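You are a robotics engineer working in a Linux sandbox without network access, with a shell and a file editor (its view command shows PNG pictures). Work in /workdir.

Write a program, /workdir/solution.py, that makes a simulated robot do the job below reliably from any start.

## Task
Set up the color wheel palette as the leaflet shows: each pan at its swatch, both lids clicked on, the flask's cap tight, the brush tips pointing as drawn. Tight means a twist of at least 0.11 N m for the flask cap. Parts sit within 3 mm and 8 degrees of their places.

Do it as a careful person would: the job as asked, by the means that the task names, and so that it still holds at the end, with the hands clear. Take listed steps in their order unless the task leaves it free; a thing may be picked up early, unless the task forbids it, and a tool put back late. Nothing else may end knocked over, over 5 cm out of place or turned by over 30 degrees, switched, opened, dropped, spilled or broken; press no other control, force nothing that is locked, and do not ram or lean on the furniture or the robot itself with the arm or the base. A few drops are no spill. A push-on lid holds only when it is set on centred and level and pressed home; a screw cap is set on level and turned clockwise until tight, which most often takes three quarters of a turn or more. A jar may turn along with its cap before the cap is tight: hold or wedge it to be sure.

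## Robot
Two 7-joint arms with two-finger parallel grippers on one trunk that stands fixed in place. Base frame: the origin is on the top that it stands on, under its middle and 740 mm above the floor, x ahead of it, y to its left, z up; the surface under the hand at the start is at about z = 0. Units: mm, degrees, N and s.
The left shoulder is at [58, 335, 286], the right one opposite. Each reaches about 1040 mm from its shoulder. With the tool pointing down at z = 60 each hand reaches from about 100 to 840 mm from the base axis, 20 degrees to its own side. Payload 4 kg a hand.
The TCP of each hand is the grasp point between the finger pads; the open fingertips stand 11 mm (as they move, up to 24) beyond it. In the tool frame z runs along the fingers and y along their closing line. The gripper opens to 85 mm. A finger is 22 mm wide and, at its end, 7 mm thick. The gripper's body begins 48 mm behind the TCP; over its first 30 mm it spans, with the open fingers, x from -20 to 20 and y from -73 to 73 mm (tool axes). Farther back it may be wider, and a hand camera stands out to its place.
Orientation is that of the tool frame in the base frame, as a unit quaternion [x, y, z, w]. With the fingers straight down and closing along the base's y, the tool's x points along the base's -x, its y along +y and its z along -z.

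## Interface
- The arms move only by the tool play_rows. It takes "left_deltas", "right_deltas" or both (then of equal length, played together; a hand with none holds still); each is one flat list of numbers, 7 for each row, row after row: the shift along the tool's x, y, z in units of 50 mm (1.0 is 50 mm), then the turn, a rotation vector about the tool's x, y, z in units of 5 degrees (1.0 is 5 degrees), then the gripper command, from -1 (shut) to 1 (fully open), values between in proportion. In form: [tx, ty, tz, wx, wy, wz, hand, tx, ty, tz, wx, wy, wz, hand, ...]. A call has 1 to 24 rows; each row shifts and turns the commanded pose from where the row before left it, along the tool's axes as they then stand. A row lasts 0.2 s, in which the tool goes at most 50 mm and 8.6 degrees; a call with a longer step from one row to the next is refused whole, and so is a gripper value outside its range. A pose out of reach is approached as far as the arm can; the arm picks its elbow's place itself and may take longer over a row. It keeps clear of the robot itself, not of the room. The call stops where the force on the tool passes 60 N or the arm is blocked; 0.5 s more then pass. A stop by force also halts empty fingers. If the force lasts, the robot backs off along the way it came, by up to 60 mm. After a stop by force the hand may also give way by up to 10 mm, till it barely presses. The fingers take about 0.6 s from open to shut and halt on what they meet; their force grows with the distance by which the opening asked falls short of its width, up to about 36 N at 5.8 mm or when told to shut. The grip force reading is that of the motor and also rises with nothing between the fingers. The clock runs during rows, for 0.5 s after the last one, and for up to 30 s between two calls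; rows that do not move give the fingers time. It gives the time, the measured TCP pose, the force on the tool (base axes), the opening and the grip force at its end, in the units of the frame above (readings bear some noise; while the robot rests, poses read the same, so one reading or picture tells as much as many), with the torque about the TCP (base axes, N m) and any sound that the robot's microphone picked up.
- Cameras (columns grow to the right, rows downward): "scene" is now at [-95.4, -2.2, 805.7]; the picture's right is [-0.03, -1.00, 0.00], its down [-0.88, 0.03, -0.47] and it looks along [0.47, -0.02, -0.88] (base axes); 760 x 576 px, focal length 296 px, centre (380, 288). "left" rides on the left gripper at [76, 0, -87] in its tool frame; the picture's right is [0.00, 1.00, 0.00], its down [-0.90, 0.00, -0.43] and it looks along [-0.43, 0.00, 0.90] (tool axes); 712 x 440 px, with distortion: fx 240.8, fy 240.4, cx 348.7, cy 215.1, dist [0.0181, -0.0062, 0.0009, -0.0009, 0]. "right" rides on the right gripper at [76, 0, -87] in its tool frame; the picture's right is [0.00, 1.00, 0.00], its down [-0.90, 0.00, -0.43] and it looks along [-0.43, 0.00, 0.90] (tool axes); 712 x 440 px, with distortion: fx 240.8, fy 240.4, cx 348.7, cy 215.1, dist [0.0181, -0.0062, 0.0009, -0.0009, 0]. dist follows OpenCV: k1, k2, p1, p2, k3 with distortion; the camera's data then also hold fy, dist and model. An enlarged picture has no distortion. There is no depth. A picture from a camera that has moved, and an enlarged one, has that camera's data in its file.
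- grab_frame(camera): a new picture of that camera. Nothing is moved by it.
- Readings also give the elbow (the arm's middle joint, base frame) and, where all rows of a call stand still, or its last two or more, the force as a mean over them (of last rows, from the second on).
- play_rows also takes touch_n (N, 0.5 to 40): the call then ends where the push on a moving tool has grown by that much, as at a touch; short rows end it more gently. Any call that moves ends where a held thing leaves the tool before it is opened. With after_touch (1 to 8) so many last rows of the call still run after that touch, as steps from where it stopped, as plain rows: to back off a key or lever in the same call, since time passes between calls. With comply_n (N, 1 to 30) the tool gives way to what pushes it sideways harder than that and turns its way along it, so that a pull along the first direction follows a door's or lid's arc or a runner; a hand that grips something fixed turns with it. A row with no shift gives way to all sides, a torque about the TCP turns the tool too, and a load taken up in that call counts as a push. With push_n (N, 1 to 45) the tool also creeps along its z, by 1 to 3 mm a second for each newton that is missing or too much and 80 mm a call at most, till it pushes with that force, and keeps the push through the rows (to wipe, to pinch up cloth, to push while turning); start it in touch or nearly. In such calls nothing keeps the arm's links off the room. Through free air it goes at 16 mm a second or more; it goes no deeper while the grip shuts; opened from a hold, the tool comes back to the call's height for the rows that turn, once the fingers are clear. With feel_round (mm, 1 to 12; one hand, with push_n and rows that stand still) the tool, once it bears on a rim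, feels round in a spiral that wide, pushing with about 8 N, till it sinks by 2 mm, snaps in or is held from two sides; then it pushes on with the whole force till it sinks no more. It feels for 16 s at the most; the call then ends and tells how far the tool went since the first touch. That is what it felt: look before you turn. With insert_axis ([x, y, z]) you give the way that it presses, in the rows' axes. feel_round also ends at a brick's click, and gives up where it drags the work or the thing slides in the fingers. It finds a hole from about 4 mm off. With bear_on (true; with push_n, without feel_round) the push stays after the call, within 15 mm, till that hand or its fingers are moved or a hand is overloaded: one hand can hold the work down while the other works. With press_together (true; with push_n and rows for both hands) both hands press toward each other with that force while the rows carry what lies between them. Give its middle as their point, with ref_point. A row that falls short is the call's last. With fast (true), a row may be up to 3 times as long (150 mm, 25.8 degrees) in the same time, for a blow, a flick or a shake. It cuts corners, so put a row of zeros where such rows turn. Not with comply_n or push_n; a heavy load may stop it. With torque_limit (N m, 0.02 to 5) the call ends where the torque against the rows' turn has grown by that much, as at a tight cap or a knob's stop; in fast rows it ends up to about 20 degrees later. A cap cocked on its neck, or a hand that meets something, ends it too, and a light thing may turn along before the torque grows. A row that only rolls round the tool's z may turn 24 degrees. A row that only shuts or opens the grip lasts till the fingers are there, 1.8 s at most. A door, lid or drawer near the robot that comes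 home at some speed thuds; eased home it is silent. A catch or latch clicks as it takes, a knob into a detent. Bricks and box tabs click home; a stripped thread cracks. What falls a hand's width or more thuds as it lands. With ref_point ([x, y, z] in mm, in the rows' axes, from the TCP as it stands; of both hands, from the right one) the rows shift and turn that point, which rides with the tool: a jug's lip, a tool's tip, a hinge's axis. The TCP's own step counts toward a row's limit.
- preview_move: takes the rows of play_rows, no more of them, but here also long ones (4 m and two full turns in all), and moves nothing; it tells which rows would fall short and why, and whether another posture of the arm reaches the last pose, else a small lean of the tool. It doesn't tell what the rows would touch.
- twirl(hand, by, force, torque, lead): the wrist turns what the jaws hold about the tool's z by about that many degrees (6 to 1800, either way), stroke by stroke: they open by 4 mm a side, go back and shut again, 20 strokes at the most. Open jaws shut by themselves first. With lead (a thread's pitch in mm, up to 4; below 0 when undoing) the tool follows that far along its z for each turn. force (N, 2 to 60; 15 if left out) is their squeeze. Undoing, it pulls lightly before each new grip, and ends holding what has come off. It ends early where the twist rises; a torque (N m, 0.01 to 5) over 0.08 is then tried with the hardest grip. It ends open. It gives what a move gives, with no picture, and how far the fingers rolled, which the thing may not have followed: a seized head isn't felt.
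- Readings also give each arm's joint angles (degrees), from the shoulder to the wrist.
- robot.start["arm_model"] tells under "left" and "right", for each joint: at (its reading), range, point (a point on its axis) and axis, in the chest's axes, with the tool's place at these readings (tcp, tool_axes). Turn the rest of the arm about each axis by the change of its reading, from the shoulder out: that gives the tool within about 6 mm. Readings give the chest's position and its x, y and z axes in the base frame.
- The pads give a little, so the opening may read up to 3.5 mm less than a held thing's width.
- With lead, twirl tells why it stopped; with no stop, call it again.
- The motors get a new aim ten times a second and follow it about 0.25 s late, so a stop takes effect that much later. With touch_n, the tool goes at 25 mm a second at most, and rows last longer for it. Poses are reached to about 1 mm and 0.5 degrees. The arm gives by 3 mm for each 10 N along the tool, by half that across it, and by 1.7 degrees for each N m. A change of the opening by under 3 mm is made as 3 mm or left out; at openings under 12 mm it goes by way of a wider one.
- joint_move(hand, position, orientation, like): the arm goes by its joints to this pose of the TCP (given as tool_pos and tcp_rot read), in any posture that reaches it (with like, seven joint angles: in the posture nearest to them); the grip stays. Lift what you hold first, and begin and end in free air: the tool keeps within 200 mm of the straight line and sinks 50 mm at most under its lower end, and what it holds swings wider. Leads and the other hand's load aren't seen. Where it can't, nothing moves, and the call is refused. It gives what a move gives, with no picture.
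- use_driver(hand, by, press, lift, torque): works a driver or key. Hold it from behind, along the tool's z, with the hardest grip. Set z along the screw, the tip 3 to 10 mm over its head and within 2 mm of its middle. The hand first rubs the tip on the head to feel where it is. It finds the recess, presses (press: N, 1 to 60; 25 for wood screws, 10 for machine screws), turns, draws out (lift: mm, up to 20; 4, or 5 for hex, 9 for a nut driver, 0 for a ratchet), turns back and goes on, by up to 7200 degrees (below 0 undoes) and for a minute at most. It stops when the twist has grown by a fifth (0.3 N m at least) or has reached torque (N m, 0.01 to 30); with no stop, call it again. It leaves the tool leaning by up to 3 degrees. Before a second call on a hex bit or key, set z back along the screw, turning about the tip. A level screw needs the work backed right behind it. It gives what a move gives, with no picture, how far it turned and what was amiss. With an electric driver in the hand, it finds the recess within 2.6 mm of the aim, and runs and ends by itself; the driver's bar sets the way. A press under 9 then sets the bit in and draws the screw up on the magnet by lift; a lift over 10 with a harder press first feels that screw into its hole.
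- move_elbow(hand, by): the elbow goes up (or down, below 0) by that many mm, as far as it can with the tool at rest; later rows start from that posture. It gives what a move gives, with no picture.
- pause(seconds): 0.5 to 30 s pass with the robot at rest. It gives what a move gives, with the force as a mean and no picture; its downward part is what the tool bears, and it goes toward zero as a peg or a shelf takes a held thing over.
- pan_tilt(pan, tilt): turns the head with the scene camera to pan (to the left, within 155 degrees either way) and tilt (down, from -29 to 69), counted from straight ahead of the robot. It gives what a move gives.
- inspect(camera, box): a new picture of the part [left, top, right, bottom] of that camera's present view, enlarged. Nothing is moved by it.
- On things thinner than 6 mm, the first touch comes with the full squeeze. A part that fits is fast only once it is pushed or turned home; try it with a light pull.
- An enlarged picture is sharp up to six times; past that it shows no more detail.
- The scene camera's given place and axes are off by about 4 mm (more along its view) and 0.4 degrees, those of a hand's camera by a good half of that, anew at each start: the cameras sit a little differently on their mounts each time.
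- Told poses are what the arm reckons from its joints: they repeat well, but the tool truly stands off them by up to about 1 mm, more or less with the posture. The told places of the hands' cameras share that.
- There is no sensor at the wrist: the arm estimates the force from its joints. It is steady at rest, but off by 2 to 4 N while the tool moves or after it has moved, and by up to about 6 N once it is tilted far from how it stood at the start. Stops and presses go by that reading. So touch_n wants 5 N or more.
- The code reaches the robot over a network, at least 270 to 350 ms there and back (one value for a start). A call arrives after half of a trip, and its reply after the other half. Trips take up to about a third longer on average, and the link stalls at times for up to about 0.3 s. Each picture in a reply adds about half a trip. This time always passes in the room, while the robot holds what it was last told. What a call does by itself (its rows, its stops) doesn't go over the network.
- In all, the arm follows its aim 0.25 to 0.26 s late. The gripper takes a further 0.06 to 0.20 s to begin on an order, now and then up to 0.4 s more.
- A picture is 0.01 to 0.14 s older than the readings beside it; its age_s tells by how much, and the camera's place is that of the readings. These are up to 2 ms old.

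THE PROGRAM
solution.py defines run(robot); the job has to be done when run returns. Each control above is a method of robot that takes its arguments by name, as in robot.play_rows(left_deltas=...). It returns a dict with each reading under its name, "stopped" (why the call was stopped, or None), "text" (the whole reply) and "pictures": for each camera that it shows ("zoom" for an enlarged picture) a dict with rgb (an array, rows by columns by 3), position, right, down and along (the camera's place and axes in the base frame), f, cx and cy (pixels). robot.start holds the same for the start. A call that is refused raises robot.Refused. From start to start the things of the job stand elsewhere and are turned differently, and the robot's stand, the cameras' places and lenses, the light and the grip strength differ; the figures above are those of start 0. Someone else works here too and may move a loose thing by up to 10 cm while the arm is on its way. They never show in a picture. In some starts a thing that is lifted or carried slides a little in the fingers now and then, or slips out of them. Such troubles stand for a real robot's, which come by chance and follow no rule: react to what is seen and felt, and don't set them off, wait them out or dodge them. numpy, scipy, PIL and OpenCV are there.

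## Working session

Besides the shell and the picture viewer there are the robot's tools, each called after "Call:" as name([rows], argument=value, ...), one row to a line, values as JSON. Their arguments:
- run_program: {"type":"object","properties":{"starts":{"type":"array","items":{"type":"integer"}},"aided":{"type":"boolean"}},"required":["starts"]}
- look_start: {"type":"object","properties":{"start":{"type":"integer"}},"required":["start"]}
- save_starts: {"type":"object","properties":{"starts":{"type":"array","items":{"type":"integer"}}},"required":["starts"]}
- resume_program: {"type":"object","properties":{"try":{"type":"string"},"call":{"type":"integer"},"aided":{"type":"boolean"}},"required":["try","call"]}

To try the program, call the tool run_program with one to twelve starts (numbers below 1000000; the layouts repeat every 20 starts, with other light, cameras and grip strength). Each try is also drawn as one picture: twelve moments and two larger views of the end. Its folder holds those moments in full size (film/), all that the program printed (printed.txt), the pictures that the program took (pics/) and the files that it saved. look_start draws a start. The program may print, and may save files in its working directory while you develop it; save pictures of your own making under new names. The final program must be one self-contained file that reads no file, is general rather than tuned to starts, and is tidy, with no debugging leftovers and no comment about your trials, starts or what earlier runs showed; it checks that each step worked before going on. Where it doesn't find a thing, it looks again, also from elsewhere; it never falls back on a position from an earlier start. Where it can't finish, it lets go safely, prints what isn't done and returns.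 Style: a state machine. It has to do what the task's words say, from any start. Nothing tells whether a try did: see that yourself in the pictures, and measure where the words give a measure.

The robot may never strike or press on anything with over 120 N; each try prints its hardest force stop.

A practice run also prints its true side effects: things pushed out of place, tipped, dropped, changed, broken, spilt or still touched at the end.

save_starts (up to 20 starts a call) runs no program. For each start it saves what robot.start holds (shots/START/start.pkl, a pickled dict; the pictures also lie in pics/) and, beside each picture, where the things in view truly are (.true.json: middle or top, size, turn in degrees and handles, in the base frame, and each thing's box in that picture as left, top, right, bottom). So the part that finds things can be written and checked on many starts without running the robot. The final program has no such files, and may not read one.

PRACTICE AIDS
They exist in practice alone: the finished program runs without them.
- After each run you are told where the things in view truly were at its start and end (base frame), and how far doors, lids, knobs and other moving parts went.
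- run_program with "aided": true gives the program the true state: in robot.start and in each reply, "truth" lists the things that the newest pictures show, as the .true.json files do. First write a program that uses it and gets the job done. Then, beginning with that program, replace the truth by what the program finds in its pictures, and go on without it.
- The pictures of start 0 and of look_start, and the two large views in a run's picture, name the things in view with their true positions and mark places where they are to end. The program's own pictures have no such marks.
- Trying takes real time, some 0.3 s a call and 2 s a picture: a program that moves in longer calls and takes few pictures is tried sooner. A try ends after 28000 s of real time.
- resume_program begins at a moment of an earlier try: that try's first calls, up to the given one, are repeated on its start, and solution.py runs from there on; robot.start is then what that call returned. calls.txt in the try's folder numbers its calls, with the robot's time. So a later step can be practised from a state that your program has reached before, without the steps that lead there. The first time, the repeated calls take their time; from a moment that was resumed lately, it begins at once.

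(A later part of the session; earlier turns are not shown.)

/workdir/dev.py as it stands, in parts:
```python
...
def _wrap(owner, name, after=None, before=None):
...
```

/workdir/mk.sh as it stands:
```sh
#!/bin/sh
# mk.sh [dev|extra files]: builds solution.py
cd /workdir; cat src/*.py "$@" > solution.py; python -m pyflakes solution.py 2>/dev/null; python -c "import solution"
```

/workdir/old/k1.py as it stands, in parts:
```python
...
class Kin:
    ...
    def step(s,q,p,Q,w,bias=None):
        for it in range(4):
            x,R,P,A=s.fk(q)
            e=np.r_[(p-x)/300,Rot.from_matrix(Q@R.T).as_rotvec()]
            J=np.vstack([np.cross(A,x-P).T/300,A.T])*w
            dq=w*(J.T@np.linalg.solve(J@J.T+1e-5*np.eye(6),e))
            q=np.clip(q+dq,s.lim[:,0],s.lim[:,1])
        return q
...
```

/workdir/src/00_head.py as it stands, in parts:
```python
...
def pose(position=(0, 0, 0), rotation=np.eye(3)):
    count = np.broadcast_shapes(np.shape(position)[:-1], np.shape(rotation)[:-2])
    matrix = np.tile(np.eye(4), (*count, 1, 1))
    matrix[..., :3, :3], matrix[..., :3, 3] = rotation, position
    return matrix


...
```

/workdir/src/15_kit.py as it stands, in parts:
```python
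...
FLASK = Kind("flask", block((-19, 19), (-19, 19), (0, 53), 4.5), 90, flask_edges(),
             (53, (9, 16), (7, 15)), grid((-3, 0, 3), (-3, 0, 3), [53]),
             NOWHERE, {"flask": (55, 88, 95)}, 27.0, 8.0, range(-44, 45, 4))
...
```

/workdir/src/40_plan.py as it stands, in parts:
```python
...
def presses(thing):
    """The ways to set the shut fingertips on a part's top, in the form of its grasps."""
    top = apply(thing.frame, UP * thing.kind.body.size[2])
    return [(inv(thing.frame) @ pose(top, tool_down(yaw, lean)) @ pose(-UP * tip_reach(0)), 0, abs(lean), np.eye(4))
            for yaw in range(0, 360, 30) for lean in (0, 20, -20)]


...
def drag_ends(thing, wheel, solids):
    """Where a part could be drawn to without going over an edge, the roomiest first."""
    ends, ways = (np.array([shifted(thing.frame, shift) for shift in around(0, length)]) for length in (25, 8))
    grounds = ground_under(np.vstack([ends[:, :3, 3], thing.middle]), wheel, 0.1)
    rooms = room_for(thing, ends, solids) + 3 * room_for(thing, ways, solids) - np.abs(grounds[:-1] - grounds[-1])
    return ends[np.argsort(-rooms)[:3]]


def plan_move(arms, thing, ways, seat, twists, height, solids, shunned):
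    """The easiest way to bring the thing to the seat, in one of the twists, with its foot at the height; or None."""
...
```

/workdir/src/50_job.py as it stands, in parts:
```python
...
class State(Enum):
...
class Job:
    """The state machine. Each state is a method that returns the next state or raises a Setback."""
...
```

```bash
cd /workdir; cat src/40_plan.py src/15_kit.py
```

```text
# ------------------------------------------------------------------ planning a move

@dataclass
class Plan:
    arm: Arm
    grasp: np.ndarray      # the tool in the part's frame
    width: float           # of the part, between the pads
    opening: float         # of the fingers on their way to it
    posture: np.ndarray    # of the arm where it looks at the part
    seat: np.ndarray       # where the part goes
    twist: np.ndarray      # the part in that seat's frame
    spin: float            # the turn about the vertical on the way there
    height: float          # of the part's foot on that way


LEANS = (0, 10, 20, 30, 40, 50, -10, -20, -30)
ASIDES = {PAN: (0, -4, 4, -8, 8), BRUSH: (0, -7, 7, -14, 14)}


def backed(tools, height):
    """The tool drawn back along its own axis by the given height."""
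    return shifted(tools, tools[..., :3, 2] / tools[..., 2:3, 2] * np.asarray(height)[..., None])


def lookouts(tools):
    return backed(tools, TRAVEL_HEIGHT + 24 - tools[..., 2, 3])


def detour(places):
    """The shift ahead that first takes a part lifted at such a place out from beside a shoulder."""
    return np.multiply.outer(np.maximum(240 - places[..., 0], 0) * (abs(places[..., 1]) > 280), [1, 0, 0])


def grasps(thing, wheel, leans=LEANS):
    """The ways to take a part by its sides: the tool on it, its width, a cost, and how it is turned over."""
    kind, size, found = thing.kind, thing.kind.body.size, []
    for yaw, lean, aside in itertools.product(range(0, 360, 180 if kind is BRUSH else 90 if kind.period else 20),
                                              leans, ASIDES.get(kind, [0])):
        width, axes = size[0 if yaw % 180 == 90 else 1], tool_down(yaw, lean)
        corners = grid((-11, 11), np.outer((-1, 1), (width / 2, width / 2 + 11)).ravel(), [0]) @ axes.T
        dip = -corners[:, 2].min()
        highest = 4 if kind is BRUSH else size[2] - 2 + 0.3 * dip
        tip = yawed(yaw) @ [aside, 0, min(kind.hold + max(dip - 1, 0), highest)]
        corners = apply(thing.frame, corners + tip)
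        extra = max((ground_under(corners, wheel, 2) + 1.3 - corners[:, 2]).max(), 0) / thing.frame[2, 2]
        if tip[2] + extra <= highest:
            cost = (abs(lean) * (3 if kind in (CAP, BRUSH) else 0.8 if lean > 0 else 1.2) + 12 * (width > size[1])
                    + 5 * (extra + abs(aside)))
            found.append((pose(tip + UP * extra - axes[:, 2] * tip_reach(width), axes), width, cost, np.eye(4)))
    return found


def tumbles(thing, wheel, face):
    """The grasps with which the tool, by leaning over, gives a tipped part a quarter turn that does not lower its face."""
    (length, across, height), found = thing.kind.body.size, []
    for lean, angle in ((55, -90), (-35, 90)):
        for hold, width, cost, _ in grasps(thing, wheel, [lean]):
            quarter = turn(angle * hold[:3, 1])
            if width == length and (quarter @ thing.frame[:3, :3].T @ face)[2] > -0.5:
                found.append((hold, width, cost, pose(UP * across / 2 - quarter @ UP * height / 2, quarter)))
    return found


def presses(thing):
    """The ways to set the shut fingertips on a part's top, in the form of its grasps."""
    top = apply(thing.frame, UP * thing.kind.body.size[2])
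    return [(inv(thing.frame) @ pose(top, tool_down(yaw, lean)) @ pose(-UP * tip_reach(0)), 0, abs(lean), np.eye(4))
            for yaw in range(0, 360, 30) for lean in (0, 20, -20)]


def room_for(thing, frames, solids):
    """The part's least distance from the solids at each of the frames."""
    points = apply(frames, thing.kind.body.skin(8))
    return np.min([solid.distance(points).min(-1) for solid in solids], axis=0)


def free_spots(thing, wheel, solids):
    """Seats on the mat, the roomiest and handiest first, each with the twists in which the part has room there."""
    places = apply(wheel, grid(range(-100, 61, 20), range(-340, 281, 20), [MAT_TOP - WHEEL_TOP]))
    merits = (np.min([np.minimum(solid.distance(places), 55) for solid in solids], axis=0)
              - 0.04 * norm(places - thing.middle, axis=1) - 0.1 * abs(places[:, 0] - 300) - detour(places)[:, 0])
    twists = pose(rotation=yawed(np.arange(0, 360, 30)))
    for _ in range(4):
        place = places[np.argmax(merits)]
        merits[norm(places - place, axis=1) < 50] = -np.inf
        yield pose(place), twists[room_for(thing, pose(place) @ twists, solids) > 10]


def drag_ends(thing, wheel, solids):
    """Where a part could be drawn to without going over an edge, the roomiest first."""
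    ends, ways = (np.array([shifted(thing.frame, shift) for shift in around(0, length)]) for length in (25, 8))
    grounds = ground_under(np.vstack([ends[:, :3, 3], thing.middle]), wheel, 0.1)
    rooms = room_for(thing, ends, solids) + 3 * room_for(thing, ways, solids) - np.abs(grounds[:-1] - grounds[-1])
    return ends[np.argsort(-rooms)[:3]]


def plan_move(arms, thing, ways, seat, twists, height, solids, shunned):
    """The easiest way to bring the thing to the seat, in one of the twists, with its foot at the height; or None."""
    if not len(ways) or not len(twists):
        return None
    holds, widths, hold_costs, overs = map(np.array, zip(*ways))
    options = []
    for arm in arms:
        if arm.sign * thing.frame[1, 3] < -220:
            continue
        chain = arm.chain
        hold, swivel = np.indices((len(holds), len(SWIVELS))).reshape(2, -1)
        picks = thing.frame @ holds[hold]
        postures, missed = chain.reach(picks, np.take(SWIVELS, swivel))
        looking, missed_there = chain.follow(postures, lookouts(picks), 5)
        slack = np.minimum(chain.slack(postures), chain.slack(looking))
        good = np.flatnonzero((np.maximum(missed, missed_there) < 1) & (slack > 4))
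        if not len(good):
            continue
        pick, twist, long_way = grid(good, range(len(twists)), range(2)).astype(int).T
        turned = twists[twist] @ overs[hold[pick]]
        places = seat @ turned @ holds[hold[pick]]
        spins = wrapped(yaw_of(places @ inv(picks[pick])))
        spins -= 360 * np.sign(spins) * long_way
        useful = np.abs(spins) < (270 if len(twists) <= 4 else 130)
        pick, turned, places, spins = (each[useful] for each in (pick, turned, places, spins))
        starts = shifted(picks[pick], UP * (height - thing.frame[2, 3]) + detour(thing.middle))
        ends = shifted(places, UP * (height - seat[2, 3]))
        moving, slack = postures[pick], slack[pick]
        for goals in (*(shifted(starts, -share * detour(thing.middle)) for share in (1, 0.66, 0.33)),
                      *(between(starts, ends, share, spins) for share in np.linspace(0, 1, 13)), places):
            moving, missed = chain.follow(moving, goals, 3)
            slack = np.minimum(slack, np.where(missed < 3, chain.slack(moving), -1))
        costs = (hold_costs[hold[pick]] + 1.2 * np.maximum(20 - slack, 0) + 0.04 * np.abs(spins)
                 + 0.02 * np.abs(looking[pick] - arm.read("joint angles")).max(1) + 2 * (swivel[pick] > 0)
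                 + 20 * (arm.sign * (thing.frame[1, 3] - seat[1, 3]) < 0))
        for other, tool in shunned:
            alike = (15 * (other is arm) * (angle_between(picks, tool) < 25)
                     + 10 * (np.abs(picks[:, :3, 1] @ tool[:3, 1]) > 0.85))
            costs += (alike * (norm((picks - tool)[:, :3, 3], axis=1) < 30))[pick]
        options += [(costs[n], Plan(arm, holds[hold[pick[n]]], widths[hold[pick[n]]], 0, looking[pick[n]],
                                    seat, turned[n], spins[n], height), starts[n], ends[n])
                    for n in np.flatnonzero(slack > 4)]
    return roomiest(sorted(options, key=lambda option: option[0]), thing, solids)


def roomiest(options, thing, solids):
    """Of the options in the order of their cost, the best when the room for the hand counts too."""
    known = {}

    def room(tool, opening):
        key = (np.round(tool, 2) + 0).tobytes(), opening
        if key not in known:
            known[key] = clearance(tool, opening, solids)
        return known[key]

    best, least = None, np.inf
    for cost, plan, start, end in options:
        if cost >= least:
            break
        pick, place = thing.frame @ plan.grasp, plan.seat @ plan.twist @ plan.grasp
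        plan.opening = plan.width + (14 if room(pick, plan.width + 14) > 3 else 8)
        rooms = np.array([room(pick, plan.opening), room(place, plan.width + 7), room(lookouts(pick), WIDE_OPEN) - 5])
        cost += 6 * np.maximum(4 - rooms, 0).sum()
        if cost < least and rooms.min() > 0.3:
            way = [*(shifted(start, -share * detour(thing.middle)) for share in (1, 0.5)),
                   *between(start, end, np.linspace(0, 1, 7), plan.spin)]
            if clearance(way, plan.width, solids) > 0.3:
                best, least = plan, cost
    return best


# ------------------------------------------------------------------ the kit

MAT_TOP, WHEEL_TOP = 6.0, 23.0
LEAFLET_FOOT = 178.0
# In the wheel's frame: what parts may lie on, from the mat up to the rims of the wells.
BOARD = block((-126, 126), (-197, 133), (-WHEEL_TOP, 0), 18)
WELLS = post(0, 0, 108, (0, 4.5))
TERRACES = [block((-133, 167), (-373, 307), (-WHEEL_TOP, MAT_TOP - WHEEL_TOP)), BOARD, WELLS]
# What the hands keep clear of: the board, the leaning leaflets behind it, the brushes' cradles.
FIXTURES = [BOARD, block((0, 20), (-700, 700), (0, 310)).at(pose([LEAFLET_FOOT, 0, -WHEEL_TOP], turn([0, 28, 0]))),
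            *(block((x - 3, x + 3), (-180, -132), (0, 14)) for x in (-60, 0))]


def ground_under(points, wheel, beside):
    """The height of the highest terrace at each point or so far beside it."""
    local, heights = apply(inv(wheel), points), 0
    for solid in TERRACES:
        local[..., 2] = solid.frame[2, 3]
        heights = np.where(solid.distance(local) < beside, WHEEL_TOP + solid.frame[2, 3] + solid.size[2], heights)
    return heights


# Each paint: its swatch's bearing on the wheel, and its colour beside a white of 250.
PAINTS = {"scarlet": (-90, (211, 19, 21)), "orange": (-60, (240, 103, 22)),
          "ochre": (-30, (191, 138, 27)), "lemon": (0, (250, 242, 102)),
          "turquoise": (150, (11, 186, 194)), "ultramarine": (180, (30, 64, 218)),
          "violet": (-150, (137, 44, 190)), "rose": (-120, (241, 107, 188)),
          "black": (30, (24, 24, 25)), "gray": (60, (112, 117, 127)),
          "umber": (90, (94, 40, 19)), "sap green": (120, (70, 176, 32))}


@dataclass(eq=False)
class Kind:
    name: str
    body: Solid
    period: float        # the turn about z after which it looks the same; 0 if round
    model: np.ndarray    # its edges
    patch: tuple         # its plain patch: the height, and the ranges of length and width
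    spots: np.ndarray    # where its colour shows
    whites: np.ndarray   # where it is white
    tints: dict          # the colours that it comes in
    hold: float          # the height of the fingertips over its foot in a grip
    sunk: float          # how deep it sits in or over its seat
    yaws: tuple = (0,)   # the turns to try on its patch's direction
    raised: float = 0.0  # how high it mostly lies over the ground
    drawn_on: float = 0  # how much lower it sits once it is fastened
    tipped: tuple = ()   # the kinds as which it shows when it has tipped over
    ring: tuple = ()     # points around it, where the picture is less white than on it


def grid(xs, ys, zs):
    return np.array(list(itertools.product(xs, ys, zs)), float)


def brush_edges():
    """The edges of a brush's handle: its sides, the taper and the end of its butt, and its front end."""
    top, butt = spokes(range(105, 256, 10)), spokes(range(130, 231, 20))
    upright = [barrel(4.8, range(-50, 49, 7), change=HUE),
               barrel(2.0, np.arange(-59.5, -56, 0.8), change=HUE, flare=0.5),
               edges(butt * 1.8 - UP * 60, np.cross(UP, butt), -UP, HUE),
               edges(top * 4.8 + UP * 50, np.cross(UP, top), UP, HUE)]
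    return moved(np.concatenate(upright), pose([0, 0, 4.8], turn([0, 90, 0])))


def flask_edges():
    corner = moved(barrel(4.5, range(5, 38, 4), range(0, 91, 15)), pose([14.5, 14.5, 0]))
    return np.concatenate([
        circle(6.4, 53, WHITER, angles=range(0, 360, 15)), circle(9.3, 52.4, ANY, FAR),
        rectangle(18.9, 18.9, 39, ANY, (-0.55, -0.02), corner=5),
        rectangle(17, 17, 42, ANY, (-1, -0.55), corner=5), rectangle(19, 19, 1, ANY, NEAR, corner=5),
        *(moved(corner, pose(rotation=yawed(angle))) for angle in range(0, 360, 90))])


NOWHERE = np.zeros((0, 3))
PAN = Kind("pan", block((-16, 16), (-10, 10), (0, 11), 1), 180,
           np.concatenate([rectangle(15.04, 9, 11.05, MUCH_WHITER), rectangle(16.1, 10.05, 10.9, DARKER),
                           rectangle(15.7, 9.7, 1.05, ANY, NEAR)]),
           (11, (17, 40), (9, 25)), grid(range(-12, 13, 4), range(-6, 7, 4), [11]),
           rectangle(15.5, 9.5, 11, ANY)["point"],
           {f"{name} pan": colour for name, (_, colour) in PAINTS.items()}, 4.3, 4.8, (-4, 0, 4))
CUP = Kind("cup", post(0, 0, 18, (0, 24)), 0,
           np.concatenate([circle(14.97, 24, WHITER), circle(18, 23, ANY, FAR), circle(18, 1, ANY, NEAR),
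                           circle(17.05, 24, DARKER, NEAR), barrel(18.1, range(4, 21, 4))]),
           (24, (25, 36), (21, 34)), grid(range(-8, 9, 4), range(-8, 9, 4), [24]),
           circle(16, 24, ANY)["point"], {"cup": (120, 118, 115)}, 14.0, 5.1)
LID = Kind("lid", post(0, 0, 21, (0, 11)), 0,
           np.concatenate([circle(21.1, 10, ANY, FAR), circle(21, 0, ANY, NOT_FAR),
                           circle(20.1, 11, ANY, NEAR), barrel(21.1, (3, 6))]),
           (9, (35, 58), (33, 50)), grid(range(-12, 13, 6), range(-12, 13, 6), [11]),
           NOWHERE, {"lid": (35, 90, 190)}, 2.5, 5.4, drawn_on=0.8)
FLASK = Kind("flask", block((-19, 19), (-19, 19), (0, 53), 4.5), 90, flask_edges(),
             (53, (9, 16), (7, 15)), grid((-3, 0, 3), (-3, 0, 3), [53]),
             NOWHERE, {"flask": (55, 88, 95)}, 27.0, 8.0, range(-44, 45, 4))
CAP = Kind("cap", post(0, 0, 14, (0, 13.5)), 0,
           np.concatenate([circle(13.8, 12.7, ANY, FAR), circle(13.9, 0.3, ANY, NOT_FAR),
                           circle(12.9, 13.5, ANY, NEAR), barrel(14, (3, 6, 9))]),
           (11, (21, 44), (20, 36)), grid(range(-8, 9, 4), range(-8, 9, 4), [13.5]),
           NOWHERE, {"cap": (56, 55, 56)}, 4.0, 2.0, drawn_on=7.3)
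BRUSH = Kind("brush", block((-60, 103), (-4.8, 4.8), (0, 9.6), 1), 360, brush_edges(),
             (5, (92, 128), (6, 16)), grid(range(-45, 46, 6), (-3, 3), [8]),
             NOWHERE, {"red brush": (170, 22, 20), "green brush": (35, 115, 50)}, -4.0, 6.0,
             (-2, -1, 0, 1, 2), 10.0)
KINDS = (PAN, CUP, LID, FLASK, CAP, BRUSH)
WHITE, UPSIDE_DOWN = (235, 235, 235), "upside down"


def tipped(name, size, period, model, colour, yaws):
    """The kind for a part that has tipped over; quarter turns about its x axis right it."""
    x, y, z = size
    return Kind(name, block((-x / 2, x / 2), (-y / 2, y / 2), (0, z), 1 if period else x / 2), period, model,
                (z, (0.8 * x, 1.4 * x), (0.7 * y, 1.3 * y + 0.4 * z)), grid((-x / 4, 0, x / 4), (-y / 4, 0, y / 4), [z]),
                NOWHERE, {name: colour}, max(z / 2 - 5, 2), 0, yaws,
                ring=rectangle(x / 2 + 9, y / 2 + 9, z, ANY)["point"] if colour == WHITE else ())


def tipped_box(name, x, y, z):
    corners = [moved(barrel(0.5, np.arange(3, z - 1, 2.5), range(0, 91, 15)), pose([a - 0.5, b - 0.5, 0]))
               for a, b in ((x / 2, y / 2), (y / 2, x / 2)) * 2]
    model = np.concatenate([rectangle(x / 2, y / 2, z, DARKER), rectangle(x / 2, y / 2, 0.5, ANY, NEAR),
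                            *(moved(corner, pose(rotation=yawed(90 * n))) for n, corner in enumerate(corners))])
    return tipped(name, (x, y, z), 180, model, WHITE, range(-12, 13, 4))


def tipped_drums(kind, colour):
    """A round part on its side and upside down."""
    width, _, height = kind.body.size
    radius, wall = width / 2, barrel(width / 2, np.arange(2, height - 1, 2.5))
    rolling = moved(np.concatenate([wall, *(circle(radius, z, ANY, NOT_FAR) for z in (0, height))]),
                    pose([0, height / 2, radius], turn([90, 0, 0])))
    standing = np.concatenate([wall, circle(radius, height, DARKER), circle(radius, 0.5, ANY, NEAR)])
    return (tipped("on its side", (width, height, width), 180, rolling, colour, range(-90, 90, 10)),
            tipped(UPSIDE_DOWN, kind.body.size, 0, standing, colour, [0]))


PAN.tipped = (tipped_box("on its side", 32, 11, 20), tipped_box("on its end", 20, 11, 32),
              tipped_box(UPSIDE_DOWN, 32, 20, 11))
CUP.tipped = tipped_drums(CUP, WHITE)


@dataclass(eq=False)
class Step:
    """One part of the leaflet: its seat in the wheel's frame, or on the part of an earlier step."""
    name: str
    kind: Kind
    tint: str
    seat: np.ndarray
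    under: "Step" = None
    placed: np.ndarray = None    # where its part was seen to sit, in the wheel's frame
    setbacks: int = 0


def leaflet():
    steps = [Step(f"{name} pan", PAN, f"{name} pan", pose(rotation=yawed(bearing)) @ pose([88, 0, 0]))
             for name, (bearing, _) in PAINTS.items()]
    cups = [Step(f"{side} cup", CUP, "cup", pose([0, y, 0])) for side, y in (("left", 46.2), ("right", -46.2))]
    lids = [Step(f"{cup.name}'s lid", LID, "lid", pose([0, 0, 18.6]), cup) for cup in cups]
    flask = Step("flask", FLASK, "flask", pose())
    return [*steps, *cups, *lids, flask, Step("flask's cap", CAP, "cap", pose([0, 0, 51]), flask),
            Step("green brush", BRUSH, "green brush", pose([-30, -171, 7.2])),
            Step("red brush", BRUSH, "red brush", pose([-30, -141, 7.2]))]


def wheel_edges():
    """The rims of the wheel's wells, and its swatches."""
    well = np.concatenate([
        moved(np.concatenate([rectangle(16.43, 10.4, 3.7, WHITER, corner=2.5, spacing=5),
                              rectangle(18.98, 12.96, 4.8, DARKER, corner=4, spacing=5)]), pose([88, 0, 0])),
        circle(118.26, 0, ANY, angles=range(-7, 8, 2))])
    ring = np.concatenate([circle(18.53, 3.93, WHITER, angles=range(0, 360, 15)),
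                           circle(21.51, 5.05, DARKER, angles=range(0, 360, 15))])
    return np.concatenate([
        *(moved(well, pose(rotation=yawed(angle))) for angle in range(0, 360, 30)),
        *(moved(ring, pose([0, y, 0])) for y in (-46.2, 46.2)),
        rectangle(19.49, 19.49, 6.9, WHITER, spacing=4), rectangle(22.6, 22.6, 8, DARKER, corner=4, spacing=4)])


WHEEL = wheel_edges()
```

```bash
cd /workdir; cat src/17_find.py src/20_chain.py
```

```text
# ------------------------------------------------------------------ finding things

@dataclass(eq=False)
class Thing:
    kind: Kind
    frame: np.ndarray
    agreement: float
    unlike: dict    # for each tint of its kind, how unlike it looks
    grain: float    # the size of a pixel on it

    @property
    def solid(self):
        return self.kind.body.at(self.frame)

    @property
    def middle(self):
        return apply(self.frame, UP * self.kind.body.size[2] / 2)

    @property
    def tint(self):
        return min(self.unlike, key=self.unlike.get)

    @property
    def oddness(self):
        return self.unlike[self.tint]

    @property
    def merit(self):
        return self.agreement - 0.5 * self.oddness - tilt_of(self.frame) / 300 - 0.18 * (self.kind not in KINDS)

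    def pool(self, other):
        """Takes in the colour that another view gives it; the finer view counts more."""
        share = self.grain ** 2 / (self.grain ** 2 + other.grain ** 2)
        self.unlike = {tint: own + share * (other.unlike[tint] - own) for tint, own in self.unlike.items()}

    def shows_in(self, view):
        return view.sees(apply(self.frame, self.kind.spots)).all()

    def overlaps(self, other):
        return min(self.solid.distance(other.middle), other.solid.distance(self.middle)) < 2

    def lines_up(self, solid, view):
        """Whether the view has the solid where it has this thing."""
        return solid.hides(view.eye, self.middle + 60 * unit(self.middle - view.eye))


def hue_of(colours):
    """Each colour's hue as a pure colour, and how much of it there is (0 for gray, up to 1)."""
    low, high = np.min(colours, -1, keepdims=True), np.max(colours, -1, keepdims=True)
    return (colours - low) / (high - low + 1), np.minimum((high - low) / (0.3 * high + 10), 1)[..., 0]


def unlikeness(colours, wanted, whites=(160, 330)):
    """How unlike the colours are to the wanted ones, when white lies in that range; 0 is alike, 1 quite different."""
    (hue, strength), (wanted_hue, wanted_strength) = hue_of(colours), hue_of(np.array(wanted))
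    brightest, dimmest = (np.max(colours, -1) / np.maximum(white, 1) for white in whites)
    shade = np.max(wanted, -1) / 250
    return norm([np.minimum(strength, wanted_strength) * norm(hue - wanted_hue, axis=-1),
                 0.7 * (strength - wanted_strength),
                 1.5 * (shade - np.clip(shade, dimmest, brightest))], axis=0)


def unlike_paint(colours, paints, white):
    """The unlikeness of colours beside a white; where that is at its limit, the paints may be washed out by glare."""
    unlike = []
    for gain in np.linspace(1, 1.75, 6):
        bright = gain * np.array(paints)
        washed = np.minimum(bright + 0.4 * np.maximum(bright.max(-1, keepdims=True) - 255, 0), 255)
        unlike.append(unlikeness(colours, washed, [white] * 2) + (gain - 1) * np.interp(white, (235, 252), (1.5, 0.2)))
    return np.min(unlike, 0)


def as_thing(kind, view, frame, agreement=0.0):
    """The part with its colour judged; that of a fitted pan by what does not lie in shadow."""
    percentile = 85 if kind is PAN and agreement else 50
    spots, whites = (apply(frame, points) for points in (kind.spots, kind.whites))
    seen, wanted = view.sees(spots), list(kind.tints.values())
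    colour = np.percentile(view.colours(spots[seen] if seen.any() else spots), percentile, axis=0)
    unlike = (unlike_paint(colour, wanted, np.percentile(view.colours(whites).max(1), 70)) if len(whites)
              else unlikeness(colour, wanted))
    if len(kind.ring):
        surround = np.percentile(view.colours(apply(frame, kind.ring)).min(1), 72)
        unlike += np.interp(colour.min() / (surround + 1), (1.02, 1.1), (0.6, 0))
    return Thing(kind, frame, agreement, dict(zip(kind.tints, unlike)), float(view.grain(frame[:3, 3])))


@functools.lru_cache(1)
def patches(view):
    """Compact patches that stand out all around: their middle's pixel, length, width and yaw."""
    whiteness = cv2.GaussianBlur(view.rgb.min(2), (0, 0), 0.6)
    redness = cv2.GaussianBlur(view.rgb[..., 0].astype(np.float32) - view.rgb[..., 1], (0, 0), 2)
    roughness = cv2.morphologyEx(cv2.GaussianBlur(view.rgb, (0, 0), 1), cv2.MORPH_GRADIENT, np.ones((3, 3))).max(2)
    masks = itertools.chain((whiteness > level for level in (*range(14, 80, 6), *range(80, 250, 10))),
                            (redness > level for level in (-65, -50, -38, -28, 45, 65, 85, 110)),
                            (roughness > level for level in (5, 8, 13, 22)))
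    found = []
    for mask in masks:
        for outline in cv2.findContours(mask.astype(np.uint8), cv2.RETR_LIST, cv2.CHAIN_APPROX_NONE)[0]:
            if not 36 < len(outline) < 2500:
                continue
            flat = view.onto(outline[:, 0], 15)[:, :2].astype(np.float32)
            middle, sides, yaw = cv2.minAreaRect(flat)
            if cv2.contourArea(flat) > 0.66 * sides[0] * sides[1] and min(sides) > 5:
                found.append((view.project(np.array([*middle, 15])), max(sides), min(sides),
                              yaw + 90 * (sides[1] > sides[0])))
    return found


def patches_like(view, z, lengths, widths):
    """One place and yaw for each cluster of patches that have the size when at the level z."""
    clusters = []
    scale = (view.eye[2] - z) / (view.eye[2] - 15)
    for pixel, length, width, yaw in patches(view):
        if lengths[0] < length * scale < lengths[1] and widths[0] < width * scale < widths[1]:
            place = view.onto(pixel, z)
            near = [cluster for cluster in clusters if norm(cluster[0][0] - place) < 3.5]
            if near:
                near[0].append((place, yaw))
            else:
                clusters.append([(place, yaw)])
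    return [cluster[len(cluster) // 2] for cluster in sorted(clusters, key=len, reverse=True)]


def find_wheel(view):
    """The wheel's frame from its ring of swatches, or None."""
    bearings = np.array([bearing for bearing, _ in PAINTS.values()])
    colours = np.array([colour for _, colour in PAINTS.values()])
    guesses = np.array([pose(place, yawed(yaw + 90 + flip)) @ pose([-114, 0, 0]) @ pose(rotation=yawed(-bearing))
                        for place, yaw in patches_like(view, WHEEL_TOP, (28, 44), (5, 13))
                        for flip in (0, 180) for bearing in bearings])
    if not len(guesses):
        return None
    swatches, gaps = (apply(guesses, 114 * spokes(bearings + shift)) for shift in (0, 15))
    unlike = unlike_paint(view.colours(swatches), colours, view.colours(gaps).min(-1))
    likeness = (np.maximum(1 - unlike / 0.7, 0) * view.sees(swatches)).sum(1)
    for best in np.argsort(-likeness)[:3]:
        if likeness[best] < 2.5:
            break
        frame = guesses[best]
        frame = best_guess(WHEEL[::5], view, tries(frame, frame[:3, 3], range(-6, 7), range(-6, 7),
                                                   [0], [0], [0], range(-3, 4)))
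        for tilt in (0.1, 0.5):
            frame, agreement = fit(WHEEL, view, frame, (3, 3, 5, tilt, tilt, 2), 2)
        if agreement > 0.3:
            return frame
    return None


def by_its_ends(view, frame, turns):
    """A brush's frame slid along the line in which it shows, to where its handle's ends are seen."""
    middle = apply(frame, [-5, 0, 4.8])
    across = unit(np.cross(middle - view.eye, frame[:3, 0]))
    axes = np.column_stack([frame[:3, 0], across, np.cross(frame[:3, 0], across)])
    guesses = [tries(nudged(frame, np.append(np.zeros(3), frame[:3, 2] * angle), middle), middle,
                     np.arange(-14, 14, 0.7), [0], (0, -2, 2, -4, 4, -7, 7), [0], [0], [0], axes=axes)
               for angle in turns]
    return best_guess(BRUSH.model[np.abs(BRUSH.model["point"][:, 0] + 1) > 50], view, np.concatenate(guesses))


def settle(kind, view, near, scope=1, margin=0.05):
    """The part that lies within scope of the pose near; level, unless leaning agrees better by the margin."""
    few = kind.model[::1 if kind is BRUSH else 1 + len(kind.model) // 110]
    top, steps = UP * kind.patch[0], range(-scope, scope + 1)
    flat = pose(apply(near, top) - top, yawed(yaw_of(near)))
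    axes = flat[:3, :3]

    def fitted(guess, leeway, reach=1.5):
        spread = (3, 3, 5, 0.1 if kind is BRUSH else leeway, leeway, 6)
        frame, agreement = fit(kind.model, view, guess, spread, reach, axes)
        if kind is BRUSH:
            return fit(kind.model, view, by_its_ends(view, frame, (0, 180)), spread, 1, axes)
        return frame, agreement

    def leaning(start, bearing):
        shifts, yaws = (-1.5, 0, 1.5), (-6, 0, 6) if 0 < kind.period < 360 else [0]
        return best_guess(few, view, tries(start, apply(start, top), shifts, shifts, [0], [0], (10, 17, 24), yaws,
                                           axes=axes @ yawed(bearing)))

    guesses = tries(flat, apply(flat, top), steps, steps, [0], [0], [0], kind.yaws, axes=axes)
    frame, agreement = fitted(best_guess(few, view, guesses), 0.2)
    if 0.15 < agreement < 1 - margin:
        start = shifted(frame, apply(flat, top) - apply(frame, top)) if agreement < 0.5 else frame
        guesses = [near, *(leaning(start, bearing) for bearing in range(0, 360, 180 if kind is BRUSH else 45))]
        best, _ = max((fitted(guess, 8, 2) for guess in guesses), key=lambda result: result[1])
        best, better = fitted(best, 8)
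        if better > agreement + margin + 0.1 * (kind is BRUSH):
            frame, agreement = best, better
    return as_thing(kind, view, frame, agreement)


def rested(thing, view, wheel):
    """The thing as it would lie on the terraces in the same line of sight, if the view bears that out."""
    kind, frame = thing.kind, thing.frame
    skin, top = kind.body.skin(1.5), UP * kind.patch[0]
    foot, pixel = skin[skin[:, 2] == 0], view.project(apply(frame, top))
    for _ in range(2):
        heights = ground_under(apply(frame, foot), wheel, 0.1)
        sunk = WHEEL_TOP - apply(frame, foot)[:, 2].min()
        if kind.raised or heights.max() > WHEEL_TOP and sunk < 1:
            break
        if heights.max() > WHEEL_TOP:
            axes, z = frame[:3, :3], frame[2, 3] + sunk
        else:
            *slopes, z = linprog(UP, -(foot + UP), -heights, bounds=(None, None)).x
            axes = yawed(yaw_of(frame)) @ turn(np.cross(np.degrees(np.arcsin(np.clip([*slopes, 0], -1, 1))), UP))
        frame = pose(view.onto(pixel, z + (axes @ top)[2]) - axes @ top, axes)
    if frame is thing.frame:
        return thing
    leeway = 0.2 if tilt_of(frame) < 1 else 2
    frame, agreement = fit(kind.model, view, frame, (3, 3, 0.5, leeway, leeway, 6), 1.5)
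    return as_thing(kind, view, frame, thing.agreement) if agreement > 0.6 * thing.agreement else thing


def aligned(thing, frame):
    """Of the poses in which the thing looks the same, the one nearest to the frame."""
    turned = yaw_of(inv(thing.frame) @ frame)
    period = thing.kind.period
    return thing.frame @ pose(rotation=yawed(turned - wrapped(turned, period) if period else turned))


def centred(held, planned):
    """A part's pose in the tool's frame once the pads have pushed it square and to their middle."""
    pitch = turn_of(held[:3, :3] @ planned[:3, :3].T)[1]
    return pose(held[:3, 3] * (1, 0, 1), turn([0, pitch, 0]) @ planned[:3, :3])


def gripped(kind, view, guess, last, tool, width):
    """The pose of the part in the fingers, and its agreement; it may have slid from the guess and its last pose."""
    def worth(result):
        """The agreement, less something for a shift in depth, which the picture hardly shows."""
        return result[1] - 0.015 * abs((result[0] - guess)[:3, 3] @ unit(guess[:3, 3] - view.eye))

    x, y, _ = apply(inv(tool) @ guess, kind.model["point"]).T
    model, axes = kind.model[(x > 13) | (np.abs(y - np.mean(y)) < width / 2 - 0.6)], tool[:3, :3]
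    stayed = max((fit(model, view, each, (2, 1, 0.7, 0.7, 3, 0.7), 2, axes) for each in (guess, last)), key=worth)
    if worth(stayed) > 0.93:
        return stayed
    start = shifted(guess, axes[:, 1] * (axes[:, 1] @ (stayed[0] - guess)[:3, 3]))
    few, pitches = model[::1 + len(model) // 100], np.arange(-4, 5) * (2 if kind is BRUSH else 5)
    guesses = [best_guess(few, view, tries(start, apply(tool, UP * 20), xs, [0], zs, [0], pitches, [0], axes=axes))
               for xs in np.arange(-9.5, 10).reshape(4, -1) for zs in np.linspace(-6, 7, 12).reshape(4, -1)]
    slid = max((fit(model, view, each, (2, 1, 3, 1, 5, 1), 1.5, axes) for each in guesses), key=worth)
    return slid if worth(slid) > worth(stayed) + 0.05 else stayed


def find_things(view, wheel, kinds):
    """The parts of these kinds that the view shows on this side of the leaflets."""
    found = []
    for kind, ground in itertools.product(kinds, (MAT_TOP / 2, WHEEL_TOP)):
        height, lengths, widths = kind.patch
        for place, yaw in patches_like(view, ground + kind.raised + height, lengths, widths):
            local = apply(inv(wheel), place) * (1, 1, 0)
            if local[0] > LEAFLET_FOOT or (BOARD.distance(local) <= 0) != (ground == WHEEL_TOP):
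                continue
            rough = as_thing(kind, view, pose(place - UP * height, yawed(yaw)))
            if rough.oddness < 0.55 and not any(other.merit > 0.75 and rough.overlaps(other) for other in found):
                thing = settle(kind, view, rough.frame, 1 if kind in (PAN, FLASK) else 5)
                if thing.merit > (0.62 if ground == WHEEL_TOP else 0.54) and thing.shows_in(view):
                    found.append(thing)
    things = []
    for thing in sorted(found, key=lambda thing: 0.3 * (thing.kind is CAP) - thing.merit):
        if not any(thing.overlaps(other) or thing.kind not in KINDS and thing.lines_up(other.solid, view)
                   for other in things):
            things.append(rested(thing, view, wheel))
    return things


def lens_mount(views, wheels):
    """From the wheel as several views have it: how the camera sits off its told place, the wheel, the worst miss."""
    marks = 90 * spokes([0, 90, 180, 270])

    def misses(values):
        mount = pose(values[:3], turn(values[3:6]))
        true = apply(pose([*values[6:8], WHEEL_TOP], yawed(values[8])), marks)
        seen = [apply(view.told @ mount @ inv(view.frame) @ wheel, marks) for view, wheel in zip(views, wheels)]
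        return np.append(seen - true, values[:6] * np.repeat([0.1, 1], 3))

    solved = least_squares(misses, [0, 0, 0, 0, 0, 0, *wheels[0][:2, 3], yaw_of(wheels[0])])
    return (pose(solved.x[:3], turn(solved.x[3:6])), pose([*solved.x[6:8], WHEEL_TOP], yawed(solved.x[8])),
            np.abs(solved.fun).max())


# ------------------------------------------------------------------ kinematics

class Chain:
    """An arm's seven joints; its methods work on many postures at once."""

    def __init__(self, model, chest):
        self.limits = np.array(model["range"], float)
        self.points = apply(chest, model["point"])
        self.axes = unit(np.array(model["axis"]) @ chest[:3, :3].T)
        tool_axes = Rotation.from_matrix(np.transpose(model["tool_axes"])).as_matrix()
        self.tool = chest @ pose(model["tcp"], tool_axes)
        tools, points, axes = self.forward(-np.array([model["at"]]))
        self.tool, self.points, self.axes = tools[0], points[0], axes[0]
        self.shoulder = self.points[1]

    def forward(self, postures):
        """The tool's pose, and a point and the direction of each joint's axis."""
        count = len(postures)
        rotation, origin = np.tile(np.eye(3), (count, 1, 1)), np.zeros((count, 3))
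        points, axes = np.empty((count, 7, 3)), np.empty((count, 7, 3))
        for joint, angle in enumerate(np.radians(postures).T[:, :, None, None]):
            cross = np.cross(np.eye(3), self.axes[joint])
            points[:, joint] = rotation @ self.points[joint] + origin
            axes[:, joint] = rotation @ self.axes[joint]
            rotation = rotation @ (np.eye(3) + np.sin(angle) * cross
                                   + (1 - np.cos(angle)) * cross @ cross)
            origin = points[:, joint] - rotation @ self.points[joint]
        return pose(origin, rotation) @ self.tool, points, axes

    def follow(self, postures, goals, rounds=2):
        """The least joint motion toward the goals, as the arm makes it, and what is missed."""
        for _ in range(rounds):
            tools, points, axes = self.forward(postures)
            twist = goals[:, :3, :3] @ np.swapaxes(tools[:, :3, :3], 1, 2)
            error = np.hstack([(goals[:, :3, 3] - tools[:, :3, 3]) / 300,
                               (twist[:, [2, 0, 1], [1, 2, 0]] - twist[:, [1, 2, 0], [2, 0, 1]]) / 2])
            effect = np.concatenate([np.cross(axes, tools[:, None, :3, 3] - points) / 300, axes], 2)
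            square = np.swapaxes(effect, 1, 2) @ effect + 1e-5 * np.eye(6)
            step = (effect @ np.linalg.solve(square, error[..., None]))[..., 0]
            postures = postures + np.clip(np.degrees(step), -25, 25)
        return postures, norm(error, axis=1) * 300

    def reach(self, goals, swivels):
        """Elbow-up postures for the goals, with the upper arm rolled by the swivels."""
        wrists = apply(goals, [apply(inv(self.tool), self.points[5])])[:, 0]
        toward = wrists - self.shoulder
        postures = np.zeros((len(goals), 7))
        bearing = np.degrees(np.arctan2(toward[:, 1], toward[:, 0])) * np.sign(self.axes[0, 2])
        postures[:, 0], postures[:, 1] = bearing + 0.7 * swivels, 25
        postures[:, 2], postures[:, 3] = swivels, 110
        free = [0, 1, 3]
        for _ in range(8):
            _, points, axes = self.forward(postures)
            effect = np.cross(axes[:, free], points[:, [5]] - points[:, free])
            square = np.swapaxes(effect, 1, 2) @ effect + np.eye(3)
            step = (effect @ np.linalg.solve(square, (wrists - points[:, 5])[..., None]))[..., 0]
            postures[:, free] += np.clip(np.degrees(step), -25, 25)
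        forearm = self.forward(postures)[0][:, :3, :3] @ self.tool[:3, :3].T
        rest = np.swapaxes(forearm, 1, 2) @ goals[:, :3, :3] @ self.tool[:3, :3].T
        angles = np.degrees(np.stack([np.arctan2(rest[:, 1, 2], rest[:, 0, 2]),
                                      np.arccos(np.clip(rest[:, 2, 2], -1, 1)),
                                      np.arctan2(rest[:, 2, 1], -rest[:, 2, 0])], 1))
        postures[:, 4:] = angles * np.sign(self.axes[[4, 5, 6], [2, 1, 2]])
        postures, missed = self.follow(postures, goals)
        return wrapped(postures), missed

    def slack(self, postures):
        """Degrees left to the nearest joint limit or to a stretched-out wrist."""
        room = np.minimum(postures - self.limits[:, 0], self.limits[:, 1] - postures)
        room[:, 3] *= 3
        return np.minimum(room.min(1), 1.5 * np.abs(postures[:, 5]) - 8)
```

```bash
cd /workdir; cat src/10_shapes.py
```

```text
# ------------------------------------------------------------------ shapes

@dataclass
class Solid:
    """A block with rounded upright corners, standing on the origin of its frame."""
    frame: np.ndarray
    size: tuple
    corner: float = 0.0

    def at(self, frame):
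        return Solid(frame @ self.frame, self.size, self.corner)

    def local(self, points):
        return apply(inv(self.frame), points) - UP * self.size[2] / 2

    def distance(self, points):
        beyond = np.abs(self.local(points)) - np.array(self.size) / 2
        across = norm(np.maximum(beyond[..., :2] + self.corner, 0), axis=-1) - self.corner
        return np.maximum(across, beyond[..., 2])

    def hides(self, eye, points):
        start, half = self.local(eye), np.array(self.size) / 2 + 0.4
        way = self.local(points) - start + 1e-9
        first, second = (-half - start) / way, (half - start) / way
        enters, leaves = np.minimum(first, second).max(-1), np.maximum(first, second).min(-1)
        return (enters < leaves) & (enters > 0) & (enters < 1)

    def skin(self, spacing):
        """Points all over its surface."""
        lines = [np.linspace(-side / 2, side / 2, int(side / spacing) + 2) for side in self.size]
        points = np.array(list(itertools.product(*lines)))
        points = points[(np.abs(points) >= np.array(self.size) / 2).any(1)]
        core = np.array(self.size[:2]) / 2 - self.corner
        inner = np.clip(points[:, :2], -core, core)
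        rest = points[:, :2] - inner
        points[:, :2] = inner + unit(rest) * np.abs(rest).max(1, keepdims=True)
        return apply(self.frame, points + UP * self.size[2] / 2)


def block(xs, ys, zs, corner=0.0):
    size = tuple(abs(high - low) for low, high in (xs, ys, zs))
    return Solid(pose([np.mean(xs), np.mean(ys), min(zs)]), size, corner)


def post(x, y, radius, zs):
    return block((x - radius, x + radius), (y - radius, y + radius), zs, radius)


# An edge shows while the cosine between its outward way and the way to the eye lies in its window.
ALWAYS, NEAR, FAR, NOT_FAR, CONTOUR = (-1, 1), (0.15, 1), (-1, -0.02), (-0.02, 1), (-0.131, 0.131)
# Outward across an edge the picture gets whiter or darker, changes between red and green, or changes in any way.
WHITER, MUCH_WHITER, DARKER, HUE, ANY = 1, 0.3, -1, 2, 0
EDGE = np.dtype([("point", float, 3), ("along", float, 3), ("out", float, 3),
                 ("change", float), ("window", float, 2)])


def edges(points, along, out, change, window=ALWAYS):
    made = np.zeros(len(points), EDGE)
    made["point"], made["along"], made["out"] = points, along, out
    made["change"], made["window"] = change, window
    return made


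def moved(model, frame):
    made = model.copy()
    made["point"] = apply(frame, model["point"])
    made["along"], made["out"] = (model[name] @ frame[:3, :3].T for name in ("along", "out"))
    return made


def spokes(angles):
    angles = np.radians(angles)
    return np.column_stack([np.cos(angles), np.sin(angles), 0 * angles])


def circle(radius, z, *look, angles=range(0, 360, 9)):
    out = spokes(angles)
    return edges(out * radius + UP * z, np.cross(UP, out), out, *look)


def rectangle(half_x, half_y, z, *look, corner=2.0, spacing=2.5):
    sides = []
    for out, (away, half) in zip(spokes([0, 90, 180, 270]), [(half_x, half_y), (half_y, half_x)] * 2):
        along = np.cross(UP, out)
        steps = np.linspace(corner - half, half - corner, int(2 * half / spacing))
        sides.append(edges(out * away + steps[:, None] * along + UP * z, along, out, *look))
    return np.concatenate(sides)


def barrel(radius, zs, angles=range(0, 360, 15), change=ANY, flare=0.0):
    """The lines in which an upright cylinder, or a cone that flares by so much, ends for the eye."""
    out = spokes(angles)
    return np.concatenate([edges(out * (radius + flare * (z - zs[0])) + UP * z, unit(UP + flare * out),
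                                 unit(out - flare * UP), change, CONTOUR) for z in zs])


# ------------------------------------------------------------------ pictures

class View:
    """A picture without distortion, its camera's pose, and the solids that block its sight."""

    def __init__(self, tiles, mount=np.eye(4)):
        first = tiles[0]
        axes = Rotation.from_matrix(np.transpose([first["right"], first["down"], first["along"]]))
        self.told = pose(first["position"], axes.as_matrix())
        self.frame, self.blinds, self.focal = self.told @ mount, [], first["f"]
        spans = np.array([(np.array([[0, 0], tile["rgb"].shape[1::-1]]) - (tile["cx"], tile["cy"]))
                          * self.focal / tile["f"] for tile in tiles])
        self.centre = -spans[:, 0].min(0) - 0.5
        self.size = np.round(spans[:, 1].max(0) - spans[:, 0].min(0)).astype(int)
        self.rgb = np.zeros((self.size[1], self.size[0], 3), np.uint8)
        for tile in tiles:
            scale = self.focal / tile["f"]
            offset = self.centre - scale * (np.array([tile["cx"], tile["cy"]]) - 0.5)
            cv2.warpAffine(np.ascontiguousarray(tile["rgb"]), np.column_stack([np.eye(2) * scale, offset]),
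                           self.size.tolist(), self.rgb, borderMode=cv2.BORDER_TRANSPARENT)

    @property
    def eye(self):
        return self.frame[:3, 3]

    def behind(self, solids):
        """The same view with more solids in its way."""
        view = copy.copy(self)
        view.blinds = [*self.blinds, *solids]
        return view

    def project(self, points):
        local = (points - self.eye) @ self.frame[:3, :3]
        return local[..., :2] / np.maximum(local[..., 2:], 1) * self.focal + self.centre

    def onto(self, pixels, z):
        """Where the pixels' rays meet the level z."""
        flat = (np.asarray(pixels) - self.centre) / self.focal
        rays = np.concatenate([flat, np.ones_like(flat[..., :1])], -1) @ self.frame[:3, :3].T
        return self.eye + rays * (z - self.eye[2]) / np.minimum(rays[..., 2:], -0.1)

    def grain(self, points):
        """The size of a pixel at the points."""
        return (points - self.eye) @ self.frame[:3, 2] / self.focal

    def sees(self, points, blinds=()):
        pixels = self.project(points)
        seen = ((pixels > 6) & (pixels < self.size - 7)).all(-1)
        for solid in [*self.blinds, *blinds]:
            seen &= ~solid.hides(self.eye, points)
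        return seen

    def colours(self, points):
        pixels = self.project(points).reshape(-1, 2).astype(np.float32)
        padded = np.resize(pixels, (len(pixels) // 1024 + 1, 1024, 2))
        found = cv2.remap(self.rgb, padded, None, cv2.INTER_LINEAR, borderMode=cv2.BORDER_REPLICATE)
        return found.reshape(-1, 3)[:len(pixels)].reshape(points.shape).astype(np.float32)

    def visible(self, model, frames, blinds=()):
        """The edges' points and ways along and across, as the eye sees them, and which show."""
        points = apply(frames, model["point"])
        along, out = (model[name] @ np.swapaxes(frames[..., :3, :3], -1, -2) for name in ("along", "out"))
        across = unit(np.cross(self.eye - points, along))
        facing = (np.cross(along, across) * out).sum(-1)
        shown = (facing >= model["window"][:, 0]) & (facing <= model["window"][:, 1])
        shown[shown] = self.sees(points[shown], blinds)
        return points, along, across * np.sign((across * out).sum(-1, keepdims=True)), shown

    def find_edges(self, points, along, across, change, reach):
        """How far across each edge the picture has it, and how clearly (0 to 1)."""
        step = max(0.5 * np.median(self.grain(points)), reach / 14)
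        offsets = step * np.arange(-int(reach / step) - 4, int(reach / step) + 5)
        profile = self.colours(points[:, None, None] + offsets[:, None, None] * across[:, None, None]
                               + np.linspace(-0.8, 0.8, 5)[:, None] * along[:, None, None]).mean(2)
        slope = 4 * ndimage.gaussian_filter1d(channels(profile), 1.3, axis=1, order=1)
        clarity = np.tanh(contrast(slope, change[:, None]) / 80)
        peaks = (clarity[:, 1:-1] > clarity[:, :-2]) & (clarity[:, 1:-1] >= clarity[:, 2:])
        nearness = np.exp(-0.7 * (offsets[1:-1] / (reach + step)) ** 2) * (abs(offsets[1:-1]) < reach + step)
        best = np.argmax(peaks * np.sqrt(np.maximum(clarity[:, 1:-1], 0)) * nearness, axis=1)
        before, peak, after = (np.arctanh(0.999 * clarity[np.arange(len(best)), best + k]) for k in range(3))
        fine = np.clip(0.5 * (before - after) / np.minimum(before - 2 * peak + after, -1e-6), -1, 1)
        return offsets[best + 1] + step * fine, np.clip(8 * peak - 0.3, 0, 1) * (best > 0)


def channels(colours):
    """Red, green and blue with their whiteness and redness."""
    red, green = colours[..., :1], colours[..., 1:2]
    return np.concatenate([colours, colours.min(-1, keepdims=True), 150 * (red - green) / (red + green + 20)], -1)


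def contrast(step, change):
    """How much of a step in the channels is of the wanted sort."""
    return np.select([change == ANY, change == HUE], [norm(step[..., :3], axis=-1) / 1.5, abs(step[..., 4])],
                     change * step[..., 3])


def nudged(frame, step, pivot):
    """The frame shifted by step[:3] and turned about the pivot by step[3:]."""
    rotation = turn(step[..., 3:])
    return pose(rotation @ (frame[:3, 3] - pivot) + pivot + step[..., :3], rotation @ frame[:3, :3])


def equations(view, model, frame, reach, blinds):
    """For each edge that shows: its place, the way across, its miss, its weight, and if it agrees."""
    points, along, across, shown = view.visible(model, frame, blinds)
    points, along, across = points[shown], along[shown], across[shown]
    if not shown.any():
        return points, across, *np.zeros((3, 0))
    miss, clarity = view.find_edges(points, along, across, model["change"][shown], reach)
    noise = 0.1 + 0.4 * view.grain(points)
    weight = clarity / (noise ** 2 + 0.1 * reach ** 2) / (1 + (miss / (noise + 0.3 * reach)) ** 2) ** 2
    return points, across, miss, weight, clarity * (np.abs(miss) < 0.15 + 1.5 * noise)


def fit(model, view, guess, spread, reach=2.5, axes=np.eye(3), blinds=()):
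    """The pose that lays the model's edges on the picture's, and the share of edges that agree.

    spread: how far the guess may be off along and about the given axes.
    """
    frame, total = guess, np.zeros(6)
    basis = np.kron(np.eye(2), axes)
    stiffness = basis @ np.diag(1 / np.square(spread)) @ basis.T
    middle = model["point"].mean(0)
    for span in np.geomspace(reach, 0.5, 7):
        points, across, miss, weight, agree = equations(view, model, frame, span, blinds)
        if len(points) < 12:
            return guess, 0.0
        pivot = apply(frame, middle)
        effect = np.hstack([across, np.radians(np.cross(points - pivot, across))])
        weighted = effect.T * weight / 3
        step = np.linalg.solve(weighted @ effect + stiffness, weighted @ miss - stiffness @ total)
        frame, total = nudged(frame, step, pivot), total + step
    return frame, agree.mean()


def best_guess(model, view, guesses, blinds=()):
    """The guess at which the model's edges meet most contrast."""
    points, _, across, shown = view.visible(model, guesses, blinds)
    step = channels(view.colours(points + 0.7 * across)) - channels(view.colours(points - 0.7 * across))
    score = (np.tanh(contrast(step, model["change"]) / 40) * shown).sum(1) / (shown.sum(1) + 10)
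    return guesses[np.argmax(score)]


def tries(frame, pivot, *spans, axes=np.eye(3)):
    """The frame nudged by every mix of the six spans' steps, along and about the axes."""
    steps = np.array(list(itertools.product(*spans)), float)
    return nudged(frame, steps @ np.kron(np.eye(2), axes.T), pivot)
```

```bash
cd /workdir; cat > inj3.py <<'EOF'


# ================= dev: forced drags (never part of the final file)
_DONE = set(); _errands = Job.errands
def _mischief(self, thing, solids):
    name = self.step.name
    if name not in _DONE and thing.kind is not FLASK:
        for end in drag_ends(thing, self.wheel, solids):
            yield State.DRAG, plan_move(self.arms, thing, presses(thing), end, pose()[None], end[2, 3], solids, [])
    yield from _errands(self, thing, solids)
Job.errands = _mischief
_wrap(Job, 'drag', before=lambda job: _DONE.add(job.step.name))
_choose = Job.choose
def _short(self):
    for s in self.steps[3:12] + [self.steps[13], self.steps[15]]: s.setbacks = 99
    o = _choose(self)
    return State.END if o is State.INSPECT else o
Job.choose = _short
EOF
./mk.sh dev.py inj3.py; cat lg.py
```

```text
"""lg.py run step-name [from-state]: the log of one step"""
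import sys,re,glob
run=glob.glob('runs/'+sys.argv[1]+'*')[0]; name=sys.argv[2]; on=False; n=0
states=sys.argv[3].split(',') if len(sys.argv)>3 else None
for l in open(run+'/log.txt'):
    if l.startswith('=='): on=(name in l) and (states is None or l.split()[1] in states)
    if on and not l.startswith('  stock') and ' inspect ' not in l:
        l=re.sub(r'\s+',' ',l.rstrip()).replace('stopped in row','stop row').replace('; the commanded pose is now the measured one','').replace('play_rows ','').replace("the force on the tool changed by as much as was asked","TOUCH").split("; the commanded")[0]
        print(l[:230])
```

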